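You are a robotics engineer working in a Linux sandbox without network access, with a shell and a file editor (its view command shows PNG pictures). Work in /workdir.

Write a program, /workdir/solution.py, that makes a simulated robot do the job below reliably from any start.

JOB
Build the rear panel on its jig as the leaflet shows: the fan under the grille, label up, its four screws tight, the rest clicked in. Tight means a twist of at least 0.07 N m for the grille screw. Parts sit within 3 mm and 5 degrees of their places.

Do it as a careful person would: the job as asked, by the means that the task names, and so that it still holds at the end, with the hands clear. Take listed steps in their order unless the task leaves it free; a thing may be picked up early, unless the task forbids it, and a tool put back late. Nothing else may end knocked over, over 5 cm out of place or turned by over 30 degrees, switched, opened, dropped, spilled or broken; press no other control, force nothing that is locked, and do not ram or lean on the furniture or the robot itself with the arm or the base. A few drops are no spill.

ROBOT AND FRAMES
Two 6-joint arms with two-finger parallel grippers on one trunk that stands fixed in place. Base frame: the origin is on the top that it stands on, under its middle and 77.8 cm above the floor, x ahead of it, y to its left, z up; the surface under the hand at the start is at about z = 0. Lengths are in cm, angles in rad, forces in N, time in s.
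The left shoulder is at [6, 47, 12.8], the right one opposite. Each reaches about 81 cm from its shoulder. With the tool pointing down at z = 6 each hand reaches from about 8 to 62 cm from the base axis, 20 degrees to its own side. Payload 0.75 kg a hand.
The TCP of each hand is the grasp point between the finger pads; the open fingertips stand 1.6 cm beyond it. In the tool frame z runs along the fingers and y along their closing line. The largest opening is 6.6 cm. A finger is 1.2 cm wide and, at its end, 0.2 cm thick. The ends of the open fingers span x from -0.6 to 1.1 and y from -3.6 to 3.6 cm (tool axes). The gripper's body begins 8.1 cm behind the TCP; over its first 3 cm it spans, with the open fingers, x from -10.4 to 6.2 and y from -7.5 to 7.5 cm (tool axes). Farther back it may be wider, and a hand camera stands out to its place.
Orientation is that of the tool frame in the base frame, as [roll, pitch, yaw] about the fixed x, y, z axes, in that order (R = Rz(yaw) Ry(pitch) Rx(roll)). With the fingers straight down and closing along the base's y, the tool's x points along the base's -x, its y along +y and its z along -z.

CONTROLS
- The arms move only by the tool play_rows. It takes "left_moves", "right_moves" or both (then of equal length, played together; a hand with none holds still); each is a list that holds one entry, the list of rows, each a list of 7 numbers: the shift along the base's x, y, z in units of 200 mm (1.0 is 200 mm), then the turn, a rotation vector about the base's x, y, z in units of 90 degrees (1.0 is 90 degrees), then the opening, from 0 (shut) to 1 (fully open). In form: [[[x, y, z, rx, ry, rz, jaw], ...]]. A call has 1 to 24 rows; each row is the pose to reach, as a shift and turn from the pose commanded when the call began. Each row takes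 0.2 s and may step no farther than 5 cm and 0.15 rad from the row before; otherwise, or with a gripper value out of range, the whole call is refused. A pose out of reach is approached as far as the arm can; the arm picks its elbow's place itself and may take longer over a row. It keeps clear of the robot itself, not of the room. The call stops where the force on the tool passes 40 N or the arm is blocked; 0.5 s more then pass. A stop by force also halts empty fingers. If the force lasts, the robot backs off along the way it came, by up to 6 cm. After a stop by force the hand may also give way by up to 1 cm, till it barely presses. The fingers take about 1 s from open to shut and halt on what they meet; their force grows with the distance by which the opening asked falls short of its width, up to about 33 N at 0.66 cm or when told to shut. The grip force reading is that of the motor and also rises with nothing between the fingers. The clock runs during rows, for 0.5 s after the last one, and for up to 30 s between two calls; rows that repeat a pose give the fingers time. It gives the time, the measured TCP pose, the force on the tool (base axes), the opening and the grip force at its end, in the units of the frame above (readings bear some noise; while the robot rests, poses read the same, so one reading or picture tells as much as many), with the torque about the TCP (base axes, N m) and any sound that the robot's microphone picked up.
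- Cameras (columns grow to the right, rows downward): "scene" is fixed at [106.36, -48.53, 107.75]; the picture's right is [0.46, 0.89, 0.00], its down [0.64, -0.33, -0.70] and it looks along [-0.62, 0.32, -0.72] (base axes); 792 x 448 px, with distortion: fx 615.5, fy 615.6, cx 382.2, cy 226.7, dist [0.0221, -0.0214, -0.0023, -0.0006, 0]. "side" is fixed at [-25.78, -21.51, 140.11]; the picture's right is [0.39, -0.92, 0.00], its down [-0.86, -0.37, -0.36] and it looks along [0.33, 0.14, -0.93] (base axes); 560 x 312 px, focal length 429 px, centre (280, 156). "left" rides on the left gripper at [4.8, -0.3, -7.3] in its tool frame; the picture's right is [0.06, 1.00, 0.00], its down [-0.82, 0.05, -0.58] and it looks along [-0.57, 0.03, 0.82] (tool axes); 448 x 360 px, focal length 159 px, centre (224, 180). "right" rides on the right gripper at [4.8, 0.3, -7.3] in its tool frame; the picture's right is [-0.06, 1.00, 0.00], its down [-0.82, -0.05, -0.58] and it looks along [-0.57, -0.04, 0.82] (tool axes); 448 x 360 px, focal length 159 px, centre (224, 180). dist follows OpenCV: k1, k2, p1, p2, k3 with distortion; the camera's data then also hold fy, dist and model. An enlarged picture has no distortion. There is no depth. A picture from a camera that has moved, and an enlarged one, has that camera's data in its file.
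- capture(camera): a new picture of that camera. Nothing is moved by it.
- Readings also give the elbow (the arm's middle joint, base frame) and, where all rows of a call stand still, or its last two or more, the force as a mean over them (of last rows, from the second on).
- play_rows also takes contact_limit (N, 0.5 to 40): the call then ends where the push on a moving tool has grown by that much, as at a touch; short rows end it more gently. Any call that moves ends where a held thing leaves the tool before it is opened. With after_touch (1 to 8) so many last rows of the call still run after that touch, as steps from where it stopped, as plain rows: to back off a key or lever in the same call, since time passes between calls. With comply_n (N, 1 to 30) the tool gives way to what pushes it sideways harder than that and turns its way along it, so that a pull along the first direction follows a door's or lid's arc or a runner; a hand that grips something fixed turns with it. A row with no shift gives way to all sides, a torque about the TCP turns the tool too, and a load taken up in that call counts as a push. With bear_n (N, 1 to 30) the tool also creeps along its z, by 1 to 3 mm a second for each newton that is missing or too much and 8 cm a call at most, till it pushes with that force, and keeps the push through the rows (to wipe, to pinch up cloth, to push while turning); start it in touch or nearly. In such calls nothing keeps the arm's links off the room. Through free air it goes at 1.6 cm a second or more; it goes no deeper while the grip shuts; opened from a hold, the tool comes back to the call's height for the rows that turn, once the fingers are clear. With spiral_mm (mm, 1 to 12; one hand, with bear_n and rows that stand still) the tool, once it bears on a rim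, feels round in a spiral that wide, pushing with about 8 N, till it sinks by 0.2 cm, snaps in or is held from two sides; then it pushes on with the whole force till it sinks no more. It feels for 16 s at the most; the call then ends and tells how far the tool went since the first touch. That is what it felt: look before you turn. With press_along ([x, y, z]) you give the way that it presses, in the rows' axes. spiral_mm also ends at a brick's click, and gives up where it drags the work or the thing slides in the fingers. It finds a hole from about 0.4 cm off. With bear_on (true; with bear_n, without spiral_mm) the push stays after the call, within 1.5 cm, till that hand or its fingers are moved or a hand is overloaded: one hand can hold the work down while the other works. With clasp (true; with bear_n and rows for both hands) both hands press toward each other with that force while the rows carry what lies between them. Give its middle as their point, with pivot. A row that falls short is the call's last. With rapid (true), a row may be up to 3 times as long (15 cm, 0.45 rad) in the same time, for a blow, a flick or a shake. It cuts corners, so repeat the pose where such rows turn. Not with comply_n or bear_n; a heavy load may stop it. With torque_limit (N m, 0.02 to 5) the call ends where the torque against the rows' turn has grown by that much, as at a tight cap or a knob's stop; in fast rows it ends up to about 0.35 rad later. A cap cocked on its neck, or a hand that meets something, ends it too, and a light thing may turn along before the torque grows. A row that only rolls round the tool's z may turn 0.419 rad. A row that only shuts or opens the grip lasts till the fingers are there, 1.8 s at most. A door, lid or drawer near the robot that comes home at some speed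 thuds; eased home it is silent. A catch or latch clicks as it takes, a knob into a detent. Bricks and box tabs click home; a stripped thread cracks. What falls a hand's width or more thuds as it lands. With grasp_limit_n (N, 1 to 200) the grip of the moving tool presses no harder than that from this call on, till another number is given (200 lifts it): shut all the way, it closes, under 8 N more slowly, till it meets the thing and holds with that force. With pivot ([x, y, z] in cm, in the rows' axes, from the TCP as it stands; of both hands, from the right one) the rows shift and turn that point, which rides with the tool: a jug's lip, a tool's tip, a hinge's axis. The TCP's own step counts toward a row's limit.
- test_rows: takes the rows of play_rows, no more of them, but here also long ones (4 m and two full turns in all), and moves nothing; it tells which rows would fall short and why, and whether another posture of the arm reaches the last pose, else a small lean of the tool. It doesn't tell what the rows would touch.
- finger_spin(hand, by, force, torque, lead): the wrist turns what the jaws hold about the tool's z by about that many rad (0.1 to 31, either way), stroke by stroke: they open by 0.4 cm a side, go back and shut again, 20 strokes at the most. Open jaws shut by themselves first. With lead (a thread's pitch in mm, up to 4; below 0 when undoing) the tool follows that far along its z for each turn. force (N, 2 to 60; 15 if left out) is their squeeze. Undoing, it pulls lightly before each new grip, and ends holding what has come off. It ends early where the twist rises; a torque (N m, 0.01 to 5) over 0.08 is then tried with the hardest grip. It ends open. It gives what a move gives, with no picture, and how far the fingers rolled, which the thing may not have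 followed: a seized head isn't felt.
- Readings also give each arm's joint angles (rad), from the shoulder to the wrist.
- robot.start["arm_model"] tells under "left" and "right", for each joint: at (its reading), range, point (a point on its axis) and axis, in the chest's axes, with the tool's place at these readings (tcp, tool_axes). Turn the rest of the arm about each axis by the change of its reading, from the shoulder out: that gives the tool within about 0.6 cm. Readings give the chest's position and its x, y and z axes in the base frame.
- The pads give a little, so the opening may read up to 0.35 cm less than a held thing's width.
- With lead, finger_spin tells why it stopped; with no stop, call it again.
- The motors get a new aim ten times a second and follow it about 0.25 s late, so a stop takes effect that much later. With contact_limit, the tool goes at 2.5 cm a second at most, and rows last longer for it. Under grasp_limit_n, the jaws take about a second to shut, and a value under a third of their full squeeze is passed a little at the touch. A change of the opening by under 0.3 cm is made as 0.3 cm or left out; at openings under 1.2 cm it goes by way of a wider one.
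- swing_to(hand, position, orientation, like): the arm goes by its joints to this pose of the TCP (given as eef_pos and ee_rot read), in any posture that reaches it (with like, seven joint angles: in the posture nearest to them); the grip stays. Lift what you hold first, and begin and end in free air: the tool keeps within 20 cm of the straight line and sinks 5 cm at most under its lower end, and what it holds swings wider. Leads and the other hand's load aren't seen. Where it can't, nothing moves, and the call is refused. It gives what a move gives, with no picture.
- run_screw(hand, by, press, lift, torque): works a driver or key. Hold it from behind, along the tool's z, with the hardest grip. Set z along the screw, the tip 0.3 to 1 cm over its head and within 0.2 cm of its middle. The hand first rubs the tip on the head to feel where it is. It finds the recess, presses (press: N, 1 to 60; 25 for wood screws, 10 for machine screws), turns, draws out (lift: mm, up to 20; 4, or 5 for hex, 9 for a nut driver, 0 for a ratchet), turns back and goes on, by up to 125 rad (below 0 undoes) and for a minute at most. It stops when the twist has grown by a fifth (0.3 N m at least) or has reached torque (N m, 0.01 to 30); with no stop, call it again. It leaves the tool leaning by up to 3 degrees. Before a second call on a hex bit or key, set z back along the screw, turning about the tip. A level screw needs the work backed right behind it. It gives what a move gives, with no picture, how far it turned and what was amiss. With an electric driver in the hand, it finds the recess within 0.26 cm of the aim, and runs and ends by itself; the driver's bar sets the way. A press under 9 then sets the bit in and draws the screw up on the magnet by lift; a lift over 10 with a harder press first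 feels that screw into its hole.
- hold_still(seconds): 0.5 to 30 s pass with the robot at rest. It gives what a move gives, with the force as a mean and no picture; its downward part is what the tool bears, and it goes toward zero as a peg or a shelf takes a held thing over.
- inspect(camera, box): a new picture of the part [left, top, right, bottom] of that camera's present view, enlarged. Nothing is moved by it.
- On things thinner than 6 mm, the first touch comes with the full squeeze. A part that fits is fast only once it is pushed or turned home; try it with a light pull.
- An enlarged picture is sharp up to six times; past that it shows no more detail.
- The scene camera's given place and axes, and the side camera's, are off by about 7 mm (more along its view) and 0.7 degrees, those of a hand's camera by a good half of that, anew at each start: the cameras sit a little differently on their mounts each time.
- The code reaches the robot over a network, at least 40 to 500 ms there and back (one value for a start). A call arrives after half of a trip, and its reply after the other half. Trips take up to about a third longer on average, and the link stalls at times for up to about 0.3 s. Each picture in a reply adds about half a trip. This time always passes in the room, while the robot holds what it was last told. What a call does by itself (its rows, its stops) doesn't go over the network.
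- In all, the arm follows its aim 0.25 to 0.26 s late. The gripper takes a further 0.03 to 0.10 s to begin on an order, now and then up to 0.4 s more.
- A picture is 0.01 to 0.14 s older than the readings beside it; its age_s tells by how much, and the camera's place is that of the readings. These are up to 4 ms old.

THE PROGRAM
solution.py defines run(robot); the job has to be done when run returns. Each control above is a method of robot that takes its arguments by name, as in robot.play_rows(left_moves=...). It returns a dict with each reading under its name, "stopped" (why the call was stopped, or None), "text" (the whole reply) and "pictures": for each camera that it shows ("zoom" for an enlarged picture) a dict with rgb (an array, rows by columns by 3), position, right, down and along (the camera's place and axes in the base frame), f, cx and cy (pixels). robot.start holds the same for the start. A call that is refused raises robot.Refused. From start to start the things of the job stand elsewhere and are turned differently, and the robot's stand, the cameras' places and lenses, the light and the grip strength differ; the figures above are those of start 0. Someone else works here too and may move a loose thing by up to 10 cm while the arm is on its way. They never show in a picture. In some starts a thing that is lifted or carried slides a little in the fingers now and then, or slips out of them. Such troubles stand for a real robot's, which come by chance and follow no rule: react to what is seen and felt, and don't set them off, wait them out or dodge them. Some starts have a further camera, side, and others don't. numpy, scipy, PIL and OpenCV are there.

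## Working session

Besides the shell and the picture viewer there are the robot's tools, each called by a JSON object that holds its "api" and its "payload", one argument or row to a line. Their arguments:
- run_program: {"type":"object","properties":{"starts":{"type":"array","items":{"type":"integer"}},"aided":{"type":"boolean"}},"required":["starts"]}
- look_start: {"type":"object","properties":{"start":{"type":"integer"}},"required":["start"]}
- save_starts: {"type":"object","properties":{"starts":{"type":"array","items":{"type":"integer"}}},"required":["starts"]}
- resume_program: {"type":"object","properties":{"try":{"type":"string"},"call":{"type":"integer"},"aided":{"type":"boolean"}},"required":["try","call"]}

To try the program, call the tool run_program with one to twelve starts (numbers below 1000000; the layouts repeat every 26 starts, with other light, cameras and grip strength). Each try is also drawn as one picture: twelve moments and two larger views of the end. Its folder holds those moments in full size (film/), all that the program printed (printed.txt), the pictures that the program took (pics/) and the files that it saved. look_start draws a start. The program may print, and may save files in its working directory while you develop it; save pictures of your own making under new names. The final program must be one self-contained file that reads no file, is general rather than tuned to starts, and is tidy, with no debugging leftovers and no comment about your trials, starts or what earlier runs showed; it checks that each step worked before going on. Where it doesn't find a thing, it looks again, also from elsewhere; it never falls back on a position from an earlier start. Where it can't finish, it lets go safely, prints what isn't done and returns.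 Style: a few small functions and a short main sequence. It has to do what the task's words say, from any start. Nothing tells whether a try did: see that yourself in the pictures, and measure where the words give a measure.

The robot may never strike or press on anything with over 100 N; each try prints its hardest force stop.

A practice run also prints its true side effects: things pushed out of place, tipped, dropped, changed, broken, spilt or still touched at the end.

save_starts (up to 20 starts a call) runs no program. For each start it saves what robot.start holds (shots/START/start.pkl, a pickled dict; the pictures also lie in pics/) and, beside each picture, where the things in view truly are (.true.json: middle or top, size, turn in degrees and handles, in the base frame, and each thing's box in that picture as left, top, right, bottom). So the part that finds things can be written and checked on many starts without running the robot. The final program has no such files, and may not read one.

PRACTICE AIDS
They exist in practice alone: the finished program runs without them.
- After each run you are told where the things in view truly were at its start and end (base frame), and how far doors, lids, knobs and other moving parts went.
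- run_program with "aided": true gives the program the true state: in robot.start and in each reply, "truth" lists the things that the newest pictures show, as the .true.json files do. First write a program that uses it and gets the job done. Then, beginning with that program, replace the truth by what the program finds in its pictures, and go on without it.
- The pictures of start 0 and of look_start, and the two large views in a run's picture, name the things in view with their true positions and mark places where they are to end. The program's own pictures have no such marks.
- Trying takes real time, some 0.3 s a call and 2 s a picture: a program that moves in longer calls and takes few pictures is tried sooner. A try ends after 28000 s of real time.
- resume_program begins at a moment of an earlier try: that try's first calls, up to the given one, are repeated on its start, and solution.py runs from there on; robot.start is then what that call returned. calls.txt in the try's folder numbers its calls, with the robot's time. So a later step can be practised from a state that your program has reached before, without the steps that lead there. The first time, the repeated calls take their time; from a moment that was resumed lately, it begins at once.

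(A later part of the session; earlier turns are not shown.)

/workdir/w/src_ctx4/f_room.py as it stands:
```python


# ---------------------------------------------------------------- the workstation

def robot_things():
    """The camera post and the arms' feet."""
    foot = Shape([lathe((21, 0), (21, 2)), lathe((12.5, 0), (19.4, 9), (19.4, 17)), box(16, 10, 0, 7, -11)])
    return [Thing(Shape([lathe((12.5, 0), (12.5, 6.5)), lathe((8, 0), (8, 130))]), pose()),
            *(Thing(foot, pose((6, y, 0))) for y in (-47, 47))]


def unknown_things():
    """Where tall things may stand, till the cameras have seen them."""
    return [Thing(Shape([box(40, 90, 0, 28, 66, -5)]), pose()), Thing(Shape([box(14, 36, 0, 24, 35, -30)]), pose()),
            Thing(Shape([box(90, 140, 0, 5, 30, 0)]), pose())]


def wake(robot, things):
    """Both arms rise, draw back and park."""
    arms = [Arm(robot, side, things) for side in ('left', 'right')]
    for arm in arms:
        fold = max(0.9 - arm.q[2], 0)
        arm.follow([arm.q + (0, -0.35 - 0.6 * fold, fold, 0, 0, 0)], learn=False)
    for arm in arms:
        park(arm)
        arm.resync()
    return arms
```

```bash
cd /workdir && wc -l src/*.py w/harness.py
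```

```text
  109 src/a_geom.py
  204 src/b_vision.py
   61 src/c_models.py
  261 src/d_arm.py
  116 src/e_calib.py
   25 src/f_room.py
   68 src/g_kinds.py
  198 src/h_find.py
   85 src/i_plan.py
  114 w/harness.py
 1241 total
```

```bash
cd /workdir && cat src/a_geom.py src/b_vision.py src/c_models.py
```

```text
"""Builds the rear panel on its jig with two arms and their hand cameras.

Lengths are in cm, angles in rad unless a name says degrees, poses are 4 x 4 matrices.
"""
from itertools import compress, product

import cv2
import numpy as np
from scipy.optimize import least_squares
from scipy.spatial import ConvexHull
from scipy.spatial.transform import Rotation

# ---------------------------------------------------------------- geometry

X, Y, Z = np.eye(3)
DOWN = np.diag([-1.0, 1.0, -1.0, 1.0])
norm, inv = np.linalg.norm, np.linalg.inv


class Trouble(Exception):
    """A step did not work out."""


class Lost(Trouble):
    """A part is not where it was taken to be."""

    def __init__(self, part):
        super().__init__('the %s is not where it was' % part.kind.name)
        self.part = part


def pose(place=(0, 0, 0), turn=(0, 0, 0)):
    T = np.eye(4)
    T[:3, :3], T[:3, 3] = cv2.Rodrigues(np.array(turn, float))[0], place
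    return T


def spin(axis, degrees):
    return pose(turn=np.radians(degrees) * axis)


def apply(T, points):
    return np.asarray(points, float) @ T[:3, :3].T + T[:3, 3]


def nudge(T, step):
    """T shifted by step[:3] and turned about its own origin by step[3:], in the outer axes."""
    out = pose(turn=step[3:]) @ T
    out[:3, 3] = T[:3, 3] + step[:3]
    return out


def between(A, B):
    """The step that nudges A onto B."""
    return np.r_[B[:3, 3] - A[:3, 3], Rotation.from_matrix(B[:3, :3] @ A[:3, :3].T).as_rotvec()]


def raised(T, height):
    return pose(height * Z) @ T


def heading(vector):
    return np.degrees(np.arctan2(vector[1], vector[0]))


def turns(axis, angles):
    """Rotation matrices about the y (1) or z (2) axis."""
    R = np.zeros(np.shape(angles) + (3, 3))
    i, j = (axis + 1) % 3, (axis + 2) % 3
    R[..., axis, axis] = 1
    R[..., i, i] = R[..., j, j] = np.cos(angles)
    R[..., j, i] = np.sin(angles)
    R[..., i, j] = -np.sin(angles)
    return R


# ---------------------------------------------------------------- kinematics

UPPER_ARM, FOREARM, HAND = np.array([6.0, 0, 30]), 30.0, 20.0
JOINT_LOW = np.array([-3.0, -1.75, 0.45, -3.0, 0.25, -3.0])
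JOINT_HIGH = np.array([3.0, 1.19, 3.05, 3.0, 2.16, 3.0])


def shoulder(sign):
    return np.array([6.0, -47 * sign, 12.8])


def forward(q, sign):
    """Tool poses, elbows and wrists for joint angles (..., 6); sign is 1 right, -1 left."""
    upper = turns(2, sign * q[..., 0]) @ turns(1, q[..., 1])
    fore = upper @ turns(1, q[..., 2])
    T = np.zeros(q.shape[:-1] + (4, 4))
    T[..., :3, :3] = fore @ turns(2, sign * q[..., 3]) @ turns(1, q[..., 4]) @ turns(2, sign * q[..., 5])
    elbow = shoulder(sign) + upper @ UPPER_ARM
    wrist = elbow + FOREARM * fore[..., 2]
    T[..., :3, 3], T[..., 3, 3] = wrist + HAND * T[..., :3, 2], 1
    return T, elbow, wrist


def inverse(T, sign):
    """Elbow-up joint angles for tool poses (..., 4, 4)."""
    x, y, z = np.moveaxis(T[..., :3, 3] - HAND * T[..., :3, 2] - shoulder(sign), -1, 0)
    upper, crook = norm(UPPER_ARM), np.arctan2(UPPER_ARM[0], UPPER_ARM[2])
    bend = np.arccos(np.clip((x * x + y * y + z * z - upper ** 2 - FOREARM ** 2) / (2 * upper * FOREARM), -1, 1))
    pan = np.arctan2(y, x)
    lift = np.arctan2(np.hypot(x, y), z) - np.arctan2(FOREARM * np.sin(bend), upper + FOREARM * np.cos(bend))
    W = np.swapaxes(turns(2, pan) @ turns(1, lift + bend), -1, -2) @ T[..., :3, :3]
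    return np.stack([sign * pan, lift - crook, bend + crook, sign * np.arctan2(W[..., 1, 2], W[..., 0, 2]),
                     np.arccos(np.clip(W[..., 2, 2], -1, 1)), sign * np.arctan2(W[..., 2, 1], -W[..., 2, 0])], -1)


# ---------------------------------------------------------------- shapes and pictures

def rect(length, width, z, x=0, y=0):
    return np.array([[x + a * length / 2, y + b * width / 2, z] for a, b in ((-1, -1), (1, -1), (1, 1), (-1, 1))])


def ring(diameter, z, x=0, y=0, corners=20):
    a = np.arange(corners) * 2 * np.pi / corners + 0.01
    return np.c_[x + diameter / 2 * np.cos(a), y + diameter / 2 * np.sin(a), np.full(corners, z)]


def box(length, width, low, high, x=0, y=0):
    return np.vstack([rect(length, width, low, x, y), rect(length, width, high, x, y)])


def rounded(length, width, radius, low, high):
    return np.vstack([box(length - 2 * radius * (1 - np.cos(a)), width - 2 * radius * (1 - np.sin(a)), low, high)
                      for a in np.radians([0, 30, 60, 90])])


def plug(length, width, low, high, chamfer):
    return np.vstack([rect(length - 2 * chamfer, width - 2 * chamfer, low), box(length, width, low + chamfer, high)])


def lathe(*rings):
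    return np.vstack([ring(diameter, z) for diameter, z in rings])


class Shape:
    """Convex solids, marks (anticlockwise outlines on upward faces), and sheets with holes.

    A sheet is a box with the outlines of the holes through it; it hides nothing.
    """

    def __init__(self, solids, marks=(), sheet=None, holes=()):
        self.solids = list(solids) + ([] if sheet is None else [sheet])
        self.points, self.opaque = np.vstack(self.solids), len(solids)
        self.faces, edges = [], []
        for solid in self.solids:
            hull = ConvexHull(solid)
            self.faces.append(np.unique(hull.equations.round(5), axis=0))
            for (i, corner), j in np.ndenumerate(hull.neighbors):
                a, b = hull.equations[[i, j], :3]
                if j > i and a @ b < 0.9999:
                    edges.append((*solid[np.delete(hull.simplices[i], corner)], a, b, a @ b < 0.8))
        rims = [(mark, Z, True) for mark in marks] + [(hole, Z, False) for hole in holes]
        rims += [(hole * (1, 1, 0), -Z, False) for hole in holes]
        for rim, face, sharp in rims:
            for a, b in zip(rim, np.roll(rim, -1, 0)):
                edges.append((a, b, face, np.cross(Z, b - a), sharp))
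        self.starts, self.ends, *self.sides, self.sharp = map(np.array, zip(*edges))
        self.middle = (self.points.min(0) + self.points.max(0)) / 2
        self.radius = norm(self.points - self.middle, axis=1).max()

    def distance(self, points):
        return np.min([(points @ faces[:, :3].T + faces[:, 3]).max(-1) for faces in self.faces], 0)

    def hides(self, eye, points, margin=-0.01):
        hidden = np.zeros(len(points), bool)
        for faces in self.faces[:self.opaque]:
            a, b = points @ faces[:, :3].T + faces[:, 3] - margin, faces[:, :3] @ eye + faces[:, 3] - margin
            cut = a / (a - b + 1e-12)
            enter, leave = np.where((a > 0) & (b <= 0), cut, 0), np.where((a <= 0) & (b > 0), cut, 1)
            hidden |= (enter.max(1) < leave.min(1)) & ~((a > 0) & (b > 0)).any(1)
        return hidden

    def visible_edges(self, view, T, spacing=4):
        """Points every few pixels along the outlines and creases in view, and their directions."""
        eye = apply(inv(T), view.T[:3, 3])
        start, run = self.starts, self.ends - self.starts
        sight = eye - start - run / 2
        facing = ((np.array(self.sides) * sight).sum(-1) > 0).sum(0)
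        count = norm(np.cross(run, sight), axis=1) / (sight ** 2).sum(1) * view.f / spacing
        count = np.minimum(count, 600) * ((facing == 1) | (facing == 2) & self.sharp)
        ends = np.r_[0, np.cumsum(count)]
        marks = np.arange(0.5, ends[-1])
        edge = np.searchsorted(ends, marks) - 1
        points = start[edge] + run[edge] * ((marks - ends[edge]) / count[edge])[:, None]
        keep = np.flatnonzero(view.sees(apply(T, points)))
        keep = keep[~self.hides(eye, points[keep])]
        return points[keep], run[edge[keep]]


class View:
    """A picture, its camera's pose, and the (shape, pose) pairs that block its sight."""

    def __init__(self, picture, T, blockers=()):
        self.rgb, self.f, self.T, self.blockers = picture['rgb'], picture['f'], T, list(blockers)
        self.centre = np.array([picture['cx'], picture['cy']]) - 0.5
        self.smooth, self.edges = cv2.GaussianBlur(self.rgb.astype(np.float32), (0, 0), 0.8), None

    def project(self, points):
        local = apply(inv(self.T), points)
        return local[..., :2] / np.maximum(local[..., 2:], 1e-3) * self.f + self.centre

    def on_level(self, pixels, z):
        rays = np.insert((np.asarray(pixels, float) - self.centre) / self.f, 2, 1, -1) @ self.T[:3, :3].T
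        return self.T[:3, 3] + rays * (z - self.T[2, 3]) / np.minimum(rays[..., 2:], -1e-3)

    def sees(self, points):
        pixels = self.project(points)
        seen = (pixels > 3).all(1) & (pixels < np.array(self.rgb.shape[1::-1]) - 4).all(1)
        for shape, T in self.blockers:
            seen[seen] = ~shape.hides(apply(inv(T), self.T[:3, 3]), apply(inv(T), points[seen]), 0.07)
        return seen

    def silhouette(self, solids, T):
        mask = np.zeros(self.rgb.shape[:2], np.uint8)
        for solid in solids:
            corners = np.clip(self.project(apply(T, solid)), -1e4, 1e4) * 16
            cv2.fillConvexPoly(mask, cv2.convexHull(corners.astype(np.int32)), 1, shift=4)
        return mask

    def foreign(self):
        """The pixels that show neither the green bench nor the blue plate of the jig."""
        red, green, blue = np.moveaxis(self.smooth, -1, 0)
        tint, light = (green - red) / (green + red + 20), np.maximum(green, blue)
        ground = tint > max(np.percentile(tint, 85), 0.18) - 0.095
        return ~ground | (light < 0.35 * np.median(np.r_[light[ground], 0]))

    def colours(self, pixels):
        u, v = np.moveaxis(pixels.astype(np.float32), -1, 0)
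        return cv2.remap(self.smooth, u, v, cv2.INTER_CUBIC, borderMode=cv2.BORDER_REPLICATE)

    def edginess(self, pixels, along):
        """How clearly an edge runs near each pixel in the direction given for it, from 0 to 1."""
        if self.edges is None:
            down, right = np.gradient(self.smooth, axis=(0, 1))
            slopes = [norm(down * np.cos(a) - right * np.sin(a), axis=2) for a in np.arange(8) * np.pi / 8]
            clear = np.clip((2 * np.array(slopes) - np.roll(slopes, 4, 0) - 3) / 10, 0, 1)
            self.edges = np.array([cv2.GaussianBlur(cv2.dilate(e, np.ones((3, 3))), (0, 0), 2) for e in clear])
        u, v = np.moveaxis(np.clip(pixels, 0, np.array(self.rgb.shape[1::-1]) - 1).round().astype(int), -1, 0)
        return self.edges[(np.arctan2(along[:, 1], along[:, 0]) * 8 / np.pi).round().astype(int) % 8, v, u]

    def find_edges(self, points, directions, reach):
        """Looks across each model edge for the picture's edge: its pixel, normal and weight."""
        pixels = self.project(points)
        along = self.project(points + 1e-3 * directions) - pixels
        along /= norm(along, axis=1)[:, None] + 1e-12
        across = along[:, ::-1] * (1, -1)
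        steps = np.arange(-reach - 1.5, reach + 1.6, 0.5)
        lines = pixels[:, None] + steps[:, None] * across[:, None]
        profile = sum(self.colours(lines + side * along[:, None]) for side in (-1.3, 0, 1.3)) / 3
        slope = norm(profile[:, 2:] - profile[:, :-2], axis=2)
        left, mid, right, steps = slope[:, :-2], slope[:, 1:-1], slope[:, 2:], steps[2:-2]
        merit = ((mid > left) & (mid >= right)) * np.sqrt(mid) * np.exp(-0.7 * (steps / reach) ** 2)
        best = np.arange(len(points)), merit.argmax(1)
        weight = np.clip((mid[best] - 3) / 10, 0, 1) * (merit[best] > 0)
        peak = 0.25 * (left - right)[best] / np.minimum((left - 2 * mid + right)[best], -1e-6)
        return pixels + (steps[best[1]] + np.clip(peak, -0.5, 0.5))[:, None] * across, across, weight

    def slopes(self, points, across, origin):
        """How far the points move across their edges, in pixels, for a nudge about origin."""
        local = apply(inv(self.T), points)
        pull = np.c_[across, -(across * local[:, :2]).sum(1) / local[:, 2]] * self.f / local[:, 2:]
        pull = pull @ self.T[:3, :3].T
        return np.c_[pull, np.cross(points - origin, pull)]


class Fit:
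    """The pose of a shape, refined till its edges lie on those in the view.

    spread is how far the guess may be off, as a nudge of the frame axes. share is the part of the
    shape's edges that was found, and weight the information that the view holds on the pose.
    """

    def __init__(self, view, shape, guess, spread, reaches, axes=None, start=None):
        prior = inv(nudges(guess, spread, axes))
        prior, self.share, self.weight = prior.T @ prior, 0.0, np.zeros((6, 6))
        self.T = guess if start is None else start
        for reach in reaches:
            points, directions = shape.visible_edges(view, self.T)
            if not len(points):
                break
            pixels, across, found = view.find_edges(apply(self.T, points), directions @ self.T[:3, :3].T, reach)
            for _ in range(3):
                miss = ((pixels - view.project(apply(self.T, points))) * across).sum(1)
                slopes = view.slopes(apply(self.T, points), across, self.T[:3, 3])
                weighted = slopes.T * found / (1 + (3 * miss / reach) ** 2) / 4
                self.weight, self.share = weighted @ slopes, np.mean(found * (abs(miss) < 1.5))
                pull = weighted @ miss - prior @ between(guess, self.T)
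                self.T = nudge(self.T, np.linalg.solve(self.weight + prior, pull))


def nudges(T, spread, axes):
    """As columns, the nudges of T that come of nudging the frame axes by each part of the spread."""
    axes = pose(T[:3, 3]) if axes is None else axes
    R = axes[:3, :3]
    return np.block([[R, np.cross(R.T, T[:3, 3] - axes[:3, 3]).T], [0 * R, R]]) * spread


def seek(view, shape, guess, spread, axes=None):
    """The best fit from the likeliest of many poses scattered round the guess."""
    points, directions = shape.visible_edges(view, guess, 7)
    steps = np.random.default_rng(0).normal(size=(1500, 6)) @ nudges(guess, spread, axes).T
    if len(points):
        points, directions = apply(guess, points), directions @ guess[:3, :3].T
        moved = points + steps[:, None, :3] + np.cross(steps[:, None, 3:], points - guess[:3, 3])
        along = view.project(points + 1e-3 * directions) - view.project(points)
        steps = steps[np.argsort(-view.edginess(view.project(moved), along).mean(1))]
    starts = [guess] + [nudge(guess, step) for step in steps[:4]]
    return max((Fit(view, shape, guess, spread, (7, 5, 3, 3), axes, start) for start in starts), key=lambda fit: fit.share)


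# ---------------------------------------------------------------- the things of the job

TIP = np.array([0.35, 0, 1.64])                      # middle of the fingertips' end, in the tool frame
OPEN = 6.6
FAN_X, PANEL_LEVEL, SHEET = -8, 3.5, 0.2
SCREW_HOLES = [(FAN_X + a, b) for a, b in ((-2.5, -2.5), (2.5, 2.5), (-2.5, 2.5), (2.5, -2.5))]
SLOT_XS = 8.9 + 2.032 * np.arange(4)


def corner_guides(x, half_x, half_y, leg_x, leg_y, straight, top, chamfer):
    profile = (0, 1), (0.5, 1), (0, straight), (chamfer, top), (0.5, top)
    for a, b in product((-1, 1), repeat=2):
        yield np.array([(x + a * (half_x + t), b * (half_y + s), z) for t, z in profile for s in (-leg_y, 0.5)])
        yield np.array([(x + a * (half_x + s), b * (half_y + t), z) for t, z in profile for s in (-leg_x, 0)])


def finger_section(opening, back):
    """The corners of one finger, so far behind its end."""
    return np.array([(x, opening / 2 + y, TIP[2] - back) for x in (-0.14 - 0.363 * back, 0.85 + 0.197 * back)
                     for y in (0.1 * back, min(0.155 + 0.465 * back, 2.9))])


def fingers(opening, *backs):
    finger = np.vstack([finger_section(opening, back) for back in backs])
    return Shape([finger, finger * (1, -1, 1)])


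def blank(length, width, plug_length, plug_width, rib_length, rib_width):
    return Shape([plug(plug_length, plug_width, 0, 0.58, 0.12), box(length, width, 0.58, 0.69),
                  box(rib_length, rib_width, 0.69, 1.7)])


def paddle(*profile):
    return np.array([(x, y, z) for x, top in profile for y in (-0.55, 0.55) for z in (1.6, top)])


JIG = Shape([box(36.4, 12.8, 0, 1),
             *(box(1.4, 1.2, 1, PANEL_LEVEL, x, y) for x in (-15.8, -3, 7, 15.8) for y in (-4.4, 4.4)),
             *corner_guides(FAN_X, 3.03, 3.03, 1.1, 1.1, 1.8, 2.2, 0.25),
             *corner_guides(0, 16.53, 5.03, 1.8, 1.3, 3.9, 4.4, 0.35)])
PANEL = Shape([box(33, 0.15, 0, 1.6, 0, y) for y in (-4.925, 4.925)], sheet=box(33, 9.7, 0, SHEET), holes=[
    rect(1.96, 1.34, SHEET, -14, 2.1), rect(2.75, 2, SHEET, -14, -2), rect(10, 3, SHEET, 2.2, -2.1),
    *(ring(0.55, SHEET, x, y) for x, y in SCREW_HOLES), *(ring(1.62, SHEET, x, 2.4) for x in (0, 4.4)),
    *(rect(1.15, 7.05, SHEET, x) for x in SLOT_XS)])
FAN = Shape([rounded(6, 6, 0.3, 0, 0.35), rounded(6, 6, 0.3, 2.15, 2.5), lathe((5.95, 0.35), (5.95, 2.15)),
             *(lathe((0.8, 0.35), (0.8, 2.15)) + (x - FAN_X, y, 0) for x, y in SCREW_HOLES)],
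            [rect(1.82, 1.82, 2.52), ring(5.68, 2.5, corners=32), *(ring(0.41, 2.5, x - FAN_X, y) for x, y in SCREW_HOLES)])
SCREW = Shape([lathe((0.3, 0), (0.5, 0.12), (0.5, 0.85)), lathe((0.9, 0.85), (0.9, 1.19), (0.55, 1.4))])
ROCKER = Shape([plug(1.9, 1.28, 0, 1.3, 0.15), box(2.19, 1.55, 1.3, 1.6),
                paddle((-0.85, 1.8), (0, 1.89)), paddle((0, 1.89), (0.85, 2.15))])
INLET = Shape([plug(2.7, 1.95, 0, 1.8, 0.18), rounded(3.1, 2.4, 0.2, 1.8, 2.5)],
              [np.c_[[-1.2, 1.2, 1.2, 0.7, -0.7, -1.2], [-0.8, -0.8, 0.3, 0.8, 0.8, 0.3], [2.5] * 6]])
GROMMET = Shape([lathe((1.3, 0), (1.59, 0.19), (1.59, 0.7)), lathe((2.3, 0.7), (2.3, 1.3), (2.02, 1.42))])
PORT_BLANK = blank(10.6, 3.6, 9.94, 2.93, 4.4, 0.56)
SLOT_BLANK = blank(7.82, 1.71, 6.98, 1.09, 3.6, 0.47)
JIG_FITTINGS = [*JIG.solids[1:], box(8.2, 1, 1, 1.05, 0, -5.7), *(box(1, 1, 1, 1.2, x, y) for x in (-17.4, 17.4) for y in (-5.6, 5.6))]
LEAFLET = Shape([np.vstack([rect(42.5, 19, 0), rect(42.5, 4, 26.5, 0, 7.5)])])
DRIVER_STAND = Shape([box(20, 8, 0, 6), *(lathe((4.6, 6), (4.6, top)) + x * X for x, top in ((-4.35, 19), (4.35, 23.5)))])
SCREW_REST = Shape([box(11, 3, 0, 1.2)])
```

```bash
cd /workdir && cat src/d_arm.py src/e_calib.py src/f_room.py
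```

```text
# ---------------------------------------------------------------- the room and the arms

USUAL_LAG = np.array([[-2, -32, -11, -3, -4, -3], [2, -2, 1, 3, 4, 3]]) / 1000   # of joints going down, going up
BERTH = 2.5                                          # the clearance kept on the way, where there is room
CHANCE = np.random.default_rng(0)


class Thing:
    """Something to keep clear of. In pictures it hides what its cover does."""

    def __init__(self, shape, T, cover=None):
        self.shape, self.T, self.cover = shape, T, shape.solids if cover is None else cover


def clearance(spheres, things):
    """The least gap between each set of spheres (..., n, 4) and the bench or the things."""
    centres, radii = spheres[..., :3], spheres[..., 3]
    gaps = centres[..., 2] - radii
    for thing in things:
        local = apply(inv(thing.T), centres)
        low, high = thing.shape.points.min(0), thing.shape.points.max(0)
        near = np.maximum(low - local, local - high).max(-1) - radii < np.minimum(gaps, BERTH + 0.5)
        gaps[near] = np.minimum(gaps[near], thing.shape.distance(local[near]) - radii[near])
    return gaps.min(-1)


def hand_spheres(opening, spare):
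    """Spheres that cover the hand, its bulky parts with some room to spare."""
    sections = [finger_section(opening, back) for back in (0, 0.35, 0.8, 1.4, 2.2, 3.2)]
    finger = np.vstack([*sections, *((s[:2] + s[2:]) / 2 for s in sections)])
    side = np.vstack([np.c_[finger, np.zeros(len(finger))],
                      *((x, opening / 2 + 1.6, z, 1.5 + spare / 2) for x in (-1.3, 1) for z in (-3.6, -6.2)),
                      *((x, y, z, radius + spare) for x, y, z, radius in (
                          (0, 5.2, -10.3, 3), (0, 2, -10.3, 3), (-7.6, 1.3, -11.5, 3), (4.8, 0.3, -8, 1.6)))])
    return np.vstack([side, side * (1, -1, 1, 1), (0, 0, -15, 3.5 + spare), (0, 0, -20, 4 + spare)])


class Arm:
    """One arm. Poses given to it are true ones; it allows for its calibration and its joints' friction."""

    def __init__(self, robot, side, things):
        self.robot, self.side, self.sign, self.things = robot, side, 1 if side == 'right' else -1, things
        self.errors = np.zeros(14)                   # joint zeros, sag of shoulder and elbow, camera mount
        self.lag, self.jaw, self.other, self.parked = USUAL_LAG, OPEN, None, True
        self.load = self.held = self.pinch = None    # the part in the hand, its pose in the tool, its width
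        self.read(robot.start)
        self.aim = forward(self.q, self.sign)[0]
        self.mount = inv(self.aim) @ camera_pose(robot.start['pictures'][side])

    def read(self, reply):
        turn = Rotation.from_euler('xyz', reply[self.side + '_ee_rot']).as_rotvec()
        self.q = inverse(pose(reply[self.side + '_eef_pos'], turn), self.sign)
        self.opening, self.said = reply[self.side + '_gripper_width'], reply['text']

    def bend(self, q, errors):
        fore = np.sin(q[..., 1] + q[..., 2])
        loads = np.stack([np.sin(q[..., 1] + 0.2) + 0.7 * fore - 1, fore - 0.8], -1)
        return errors[:6] + (loads * errors[6:8]) @ np.eye(6)[1:3]

    def tool(self, q=None, errors=None):
        q, errors = self.q if q is None else q, self.errors if errors is None else errors
        return forward(q + self.bend(q, errors), self.sign)[0]

    def camera(self, q, errors):
        return self.tool(q, errors) @ nudge(self.mount, errors[8:])

    def joints(self, T):
        q = inverse(T, self.sign)
        return q - self.bend(q, self.errors)

    def gaps(self, q, opening, spare, skip=()):
        """The clearance of hand, forearm and load in each posture; -1 where it is out of reach."""
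        reachable = ((q > JOINT_LOW) & (q < JOINT_HIGH)).all(-1)
        gaps, q = np.full(reachable.shape, -1.0), q[reachable]
        T, elbow, wrist = forward(q + self.bend(q, self.errors), self.sign)
        hand = hand_spheres(opening, spare)
        if self.load and self.load not in skip:
            hand = np.vstack([hand, np.insert(apply(self.held, self.load.kind.skin), 3, 0, 1)])
        centres = [hand[:, :3] @ T[:, :3, :3].transpose(0, 2, 1) + T[:, None, :3, 3],
                   wrist[:, None] + np.linspace(0.2, 1, 5)[:, None] * (elbow - wrist)[:, None]]
        radii = np.r_[hand[:, 3], [3.5 + spare] * 5]
        spheres = np.insert(np.concatenate(centres, 1), 3, radii, 2)
        gaps[reachable] = clearance(spheres, [t for t in self.things if t is not self.load and t not in skip])
        return gaps

    def steps(self, path, pace=1.0):
        """The path through these postures, cut into rows."""
        rows = []
        for a, b in zip(path, path[1:]):
            poses = forward(np.linspace(a, b, 9), self.sign)[0]
            size = max(max(norm(d[:3]) / 3.8, norm(d[3:]) / 0.11) for d in map(between, poses, poses[1:]))
            rows += list(np.linspace(a, b, 2 + int(8 * size / pace))[1:])
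        return np.array(rows)

    def play(self, aims, **options):
        """Sends joint aims as rows. False where the arm did not go as told."""
        for first in range(0, len(aims), 24):
            poses = forward(np.array(aims[first:first + 24]), self.sign)[0]
            rows = [[*(between(self.aim, T) / np.repeat([20, np.pi / 2], 3)).tolist(), self.jaw / OPEN] for T in poses]
            reply = self.robot.play_rows(**{self.side + '_moves': [rows]}, **options)
            self.read(reply)
            now = forward(self.q, self.sign)[0]
            astray = norm(between(poses[-1], now) * np.repeat([1, 25], 3)) > 9
            halted = reply['stopped'] or astray or 'out of reach' in self.said or 'bear_n' in options
            self.aim = now if halted else poses[-1]
            if self.load:
                self.load.T = self.tool() @ self.held
                if self.opening < 0.5 * self.pinch:
                    part, self.load = self.load, None
                    raise Lost(part)
            if halted:
                return False
        return True

    def resync(self):
        """In free air: makes the robot's commanded pose the one that is reckoned with here."""
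        orientation = Rotation.from_matrix(self.aim[:3, :3]).as_euler('xyz').tolist()
        try:
            self.read(self.robot.swing_to(hand=self.side, position=self.aim[:3, 3].tolist(), orientation=orientation))
        except self.robot.Refused:
            self.aim = forward(self.q, self.sign)[0]

    def follow(self, path, pace=1.0, learn=True, **options):
        """Goes through the postures, each joint led by its lag, and learns the lags from where it ends."""
        rows = self.steps([self.q, *path], pace)
        moves = np.diff(rows, axis=0, prepend=[self.q])
        ways = np.sign(moves) * (abs(moves) > 3e-4)
        aims = rows + self.lag.mean(0) + ways * np.diff(self.lag, axis=0) / 2
        first = inverse(self.aim, self.sign)
        aims = self.steps([first, (first + aims[0]) / 2, *aims, aims[-1]], 1.25)
        far = abs(rows[-1] - self.q).max() > 0.15
        done = self.play(aims, **options)
        if done and learn:
            used = np.array([ways[-1] < 0, ways[-1] > 0])
            change = np.clip(rows[-1] - self.q, -0.015, 0.015) * (0.45 * used + (0.3 if far else 0.15) * used[::-1])
            self.lag = USUAL_LAG + np.clip(self.lag + change - USUAL_LAG, -0.025, 0.025)
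        return done

    def slide(self, T, pace=0.5, **options):
        """Moves the tool in a straight line."""
        now = self.tool()
        step = between(now, T)
        shares = np.linspace(0, 1, 2 + int(norm(step[:3]) / 1.8))[1:]
        return self.follow(self.joints(np.array([nudge(now, step * share) for share in shares])), pace, **options)

    def settle(self, T, tolerance=0.05, point=TIP, height=1.0):
        """Corrects till that point of the tool is where T has it, stirring as few joints as will do.

        height is how much a miss upward or downward counts.
        """
        weights = np.array([1, 1, height, 6, 6, 6])
        for _ in range(10):
            now, *stirred = self.tool(self.q + 1e-3 * np.eye(7, 6, -1)) @ pose(point)
            miss = between(now, T @ pose(point)) * weights
            if norm(miss[:3]) < tolerance and norm(miss[3:]) < 0.08:
                break
            if norm(miss) > 0.5:
                self.slide(T)
                continue
            slopes = 1e3 * np.array([between(now, other) * weights for other in stirred]).T
            choices = [slopes * used for used in product((0, 1), repeat=6) if any(used)]
            best = min(choices, key=lambda J: norm(J @ np.linalg.pinv(J) @ miss - miss) ** 2 + norm(0.0012 * J) ** 2)
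            self.follow([self.q + np.linalg.pinv(best) @ miss])
        if norm(miss) > 0.5:
            raise Trouble('the %s hand does not get to its place' % self.side)

    def dipped(self, q, depth):
        """The posture in which the shoulder alone has lowered the tool by depth."""
        return q + depth / norm((self.tool(q)[:3, 3] - shoulder(self.sign))[:2]) * np.eye(6)[1]

    def route(self, goal):
        """Postures by which the arm gets to goal, keeping clear of everything."""
        ends = np.clip([self.q, goal], JOINT_LOW + 1e-3, JOINT_HIGH - 1e-3)
        tools, room = self.tool(ends), self.gaps(ends, self.jaw, 0.5) - 0.3

        def clear(a, b):
            rows = self.steps([a, b], 0.5)
            away = norm(self.tool(rows)[:, None, :3, 3] - tools[:, :3, 3], axis=2)
            return (self.gaps(rows, self.jaw, 0.5) > np.minimum((room + 0.15 * away).min(1), BERTH)).all()

        vias = [ends[1], *(self.joints(raised(T, height)) for height in (5, 10, 16) for T in tools)]
        vias += list(np.tile(ends, (200, 1)) + CHANCE.normal((0, -0.25, 0, 0, 0, 0), (0.3, 0.3, 0.4, 0.4, 0.4, 0.9), (400, 6)))
        trees = [[ends[0]]], [[goal]]
        for via in vias:
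            paths = [min(tree, key=lambda path: norm(path[-1] - via)) for tree in trees]
            free = [clear(path[-1], via) for path in paths]
            if all(free):
                return shortened([*paths[0], via, *paths[1][::-1]], clear)[1:]
            for tree, path in compress(zip(trees, paths), free):
                tree.append([*path, via])
        raise Trouble('no clear way for the %s arm' % self.side)

    def travel(self, T):
        if not self.other.parked:
            park(self.other)
        self.parked = False
        for _ in range(3):
            if self.follow(self.route(self.joints(T)), 0.7 if self.load else 1.0):
                return
        raise Trouble('the %s arm cannot get there' % self.side)

    def grip(self, opening, **options):
        self.jaw = min(opening, OPEN)
        self.play([self.q + self.lag.mean(0)] * 3, **options)

    def look(self, point=None, size=None):
        """A view from the hand camera; with a point, enlarged to show so many cm round it."""
        if point is None:
            picture = self.robot.capture(camera=self.side)['pictures'][self.side]
        else:
            local = apply(inv(self.camera(self.q, self.errors)), point)
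            half = np.array([224, 180]) * np.clip(size / 2 * 159 / 180 / local[2], 1 / 6, 1)
            middle = np.clip(local[:2] / local[2] * 159 + (224, 180), half, (448, 360) - half)
            frame = np.r_[middle - half, middle + half].round().astype(int).tolist()
            picture = self.robot.inspect(camera=self.side, box=frame)['pictures']['zoom']
        return View(picture, self.camera(self.q, self.errors), [(fingers(self.opening, 0, 5.9, 9), self.tool())])


def shortened(path, clear):
    """The path without the postures that it can do without."""
    if len(path) < 3:
        return path
    last = next((i for i in range(len(path) - 1, 1, -1) if clear(path[0], path[i])), 1)
    return [path[0], *shortened(path[last:], clear)]


def camera_pose(picture):
    axes = np.array([picture['right'], picture['down'], picture['along']]).T
    return pose(picture['position'], Rotation.from_matrix(axes).as_rotvec())


def sight(point, bearing, slant, distance):
    """The tool pose from which the camera sees a point just clear of the fingertips.

    The line of sight has that bearing and slants so many degrees from the vertical.
    """
    line = pose(point) @ spin(Z, bearing) @ spin(Y, -slant) @ pose(distance * Z)
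    return line @ spin(Y, 15) @ DOWN @ pose((-4.8, 0, 7.3))


def view_from(arm, poses, point=None, size=None, costs=0):
    """Looks at a point from the handiest of these poses; None if none is free."""
    q = arm.joints(np.array(poses))
    costs = np.where(arm.gaps(q, OPEN, 0.5) > 1.5, costs + 0.3 * abs(q - arm.q).max(1), np.inf)
    for best in np.argsort(costs)[:3]:
        try:
            if np.isfinite(costs[best]):
                arm.travel(poses[best])
                return arm.look(point, size)
        except Trouble:
            continue
    return None


def park(arm):
    arm.jaw = arm.jaw if arm.load else OPEN
    arm.travel(pose((28, -47 * arm.sign, 31)) @ DOWN)
    arm.resync()
    arm.parked = True


# ---------------------------------------------------------------- calibration on the jig

ERROR_SPREAD = np.r_[[0.04] * 6, 0.008, 0.008, [0.3] * 3, [0.008] * 3]
LOOSE = np.array([3, 3, 3, 0.1, 0.1, 0.1])


def level(T, z):
    """T laid flat at height z."""
    return pose((*T[:2, 3], z)) @ spin(Z, heading(T[:3, 0]))


def all_pixels(view):
    return np.moveaxis(np.indices(view.rgb.shape[:2])[::-1], 0, -1)


def largest_patch(mask):
    _, labels, stats, _ = cv2.connectedComponentsWithStats(mask.astype(np.uint8))
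    return labels == 1 + np.argmax(np.r_[stats[1:, cv2.CC_STAT_AREA], 0])


def rectangle_poses(points):
    """Both poses that lay the x axis along a cloud of points on the bench."""
    middle, (length, width), angle = cv2.minAreaRect(points[:, :2].astype(np.float32))
    return [pose((*middle, 0)) @ spin(Z, angle + 90 * (length < width) + flip) for flip in (0, 180)]


def jig_guesses(view):
    red, green, blue = np.moveaxis(view.smooth, -1, 0)
    ground = view.on_level(all_pixels(view), 1)
    mask = (blue - red > 0.42 * blue) & (blue > green + 8) & (abs(ground[..., :2] - (24, 0)) < (18, 36)).all(-1)
    plate = largest_patch(cv2.erode(mask.astype(np.uint8), np.ones((3, 3))))
    poses = rectangle_poses(ground[plate]) if plate.sum() > 500 else []
    return [T @ pose(shift * X) for T in poses for shift in (-2.5, 0, 2.5)]


def note(arm, view, fit, blur, of_jig):
    """One sighting of the jig or the fingers, with the matrix that weighs its misfit."""
    spread = inv(fit.weight + 1e-6 * np.eye(6)) + np.diag(blur * np.repeat([1, 0.05], 3)) ** 2
    return arm, arm.q, view.T, fit.T, np.linalg.cholesky(inv(spread)).T, of_jig


def solve_errors(arms, jig, notes):
    """The arms' errors and the jig's pose that explain all sightings best."""
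    flat = level(jig.T, 0)

    def misfit(x):
        errors, T = dict(zip(arms, x[3:].reshape(2, -1))), nudge(flat, np.r_[x[:2], 0, 0, 0, x[2]])
        rows = [weigh @ between(seen, camera @ inv(arm.camera(q, errors[arm])) @ (T if of_jig else arm.tool(q, errors[arm])))
                for arm, q, camera, seen, weigh, of_jig in notes]
        return np.r_[np.concatenate(rows), x[3:] / np.tile(ERROR_SPREAD, 2)]

    x = least_squares(misfit, np.r_[0, 0, 0, arms[0].errors, arms[1].errors], loss='soft_l1', f_scale=2, x_scale='jac').x
    jig.T, arms[0].errors, arms[1].errors = nudge(flat, np.r_[x[:2], 0, 0, 0, x[2]]), x[3:17], x[17:]


def sight_jig(view, jig):
    """The jig in this view: near where it is expected, else wherever it is blue."""
    best = None
    for guess in ([] if jig.T is None else [jig.T]) + jig_guesses(view):
        fit = Fit(view, JIG, guess, LOOSE, (14, 10, 7, 5, 4, 3, 2))
        best = fit if fit.share > (best.share if best else 0.66) else best
        if best and guess is jig.T:
            break
    return best


def varied_views(arm, jig, count):
    """Free poses that look at the jig, as unlike each other as may be, in a short round."""
    poses = np.array([sight(jig.T[:3, 3] + (0, along, 1), bearing, slant, distance) for along, bearing, slant, distance
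                      in product((-9, -3, 3, 9), range(0, 360, 15), (5, 25, 45), (18, 24))])
    poses = poses[arm.gaps(arm.joints(poses), OPEN, 0.5) > 2]
    q, chosen, tour = arm.joints(poses) * (3, 3, 2, 2, 2, 1), [0], [arm.q * (3, 3, 2, 2, 2, 1)]
    while len(chosen) < min(count, len(q)):
        chosen.append(norm(q[:, None] - q[chosen], axis=2).min(1).argmax())
    while chosen and len(q):
        nearest = chosen.pop(norm(q[chosen] - tour[-1], axis=1).argmin())
        tour.append(q[nearest])
        yield poses[nearest]


def calibrate(arms, things):
    """Finds the jig, and from views of it where hands and cameras truly are."""
    jig, notes = Thing(JIG, None, JIG_FITTINGS), []

    def take(arm, poses):
        view = view_from(arm, poses)
        fit = view and sight_jig(view, jig)
        if fit:
            notes.append(note(arm, view, fit, 0.02, True))
            jig.T = fit.T if jig.T is None else jig.T
            solve_errors(arms, jig, notes)
        return bool(fit)

    for arm in arms:
        starts = [sight((x, -y * arm.sign, 1), 0, 15, 31) for x, y in ((23, 10), (20, 4), (27, 14), (17, 14))]
        if not any(take(arm, [T]) for T in starts) or sum(take(arm, [T]) for T in varied_views(arm, jig, 10)) < 5:
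            raise Trouble('the %s camera does not find the jig' % arm.side)
        notes += finger_notes(arm)
        solve_errors(arms, jig, notes)
        park(arm)
    things.append(jig)
    return jig


def finger_notes(arm):
    notes = []
    for opening in (2.5, OPEN):
        arm.grip(opening)
        view = arm.look(apply(arm.tool(), TIP - Z), opening + 1.5)
        view.blockers = [(fingers(arm.opening, 3.3, 5.9), arm.tool())]
        fit = Fit(view, fingers(arm.opening, 0, 3.5), arm.tool(), [0.2] * 3 + [0.01] * 3, (12, 8, 5, 3, 2))
        if fit.share > 0.4:
            notes.append(note(arm, view, fit, 0.03, False))
    return notes


# ---------------------------------------------------------------- the workstation

def robot_things():
    """The post between the arms, and their feet with the room that the robot keeps round them."""
    post = Shape([lathe((11, 0), (11, 6.5), (7, 8)), lathe((7, 0), (7, 11)), lathe((4.6, 0), (4.6, 130))])
    foot = [lathe((21.5, 0), (21.5, 1.5)), lathe((13, 0), (13, 8)), lathe((9, 0), (9, 20)), box(16, 10, 0, 7, -11)]
    room = Shape([lathe((22.6, 0), (22.6, 7)), *foot[2:]])
    return [Thing(post, pose()), *(Thing(room, pose((6, y, 0)), foot) for y in (-47, 47))]


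def unknown_things():
    """Where things may stand, till the cameras have seen them."""
    return [Thing(Shape([solid]), pose(), []) for solid in
            (box(40, 90, 0, 28, 66, -5), box(14, 36, 0, 24, 35, -30), box(90, 140, 0, 4, 30, 0))]


def wake(arms):
    """Both arms rise, draw back and park."""
    for arm, other in zip(arms, arms[::-1]):
        arm.other, fold = other, max(0.9 - arm.q[2], 0)
        arm.follow([arm.q + (0, -0.35 - 0.6 * fold, fold, 0, 0, 0)], learn=False)
    for arm in arms:
        park(arm)
```

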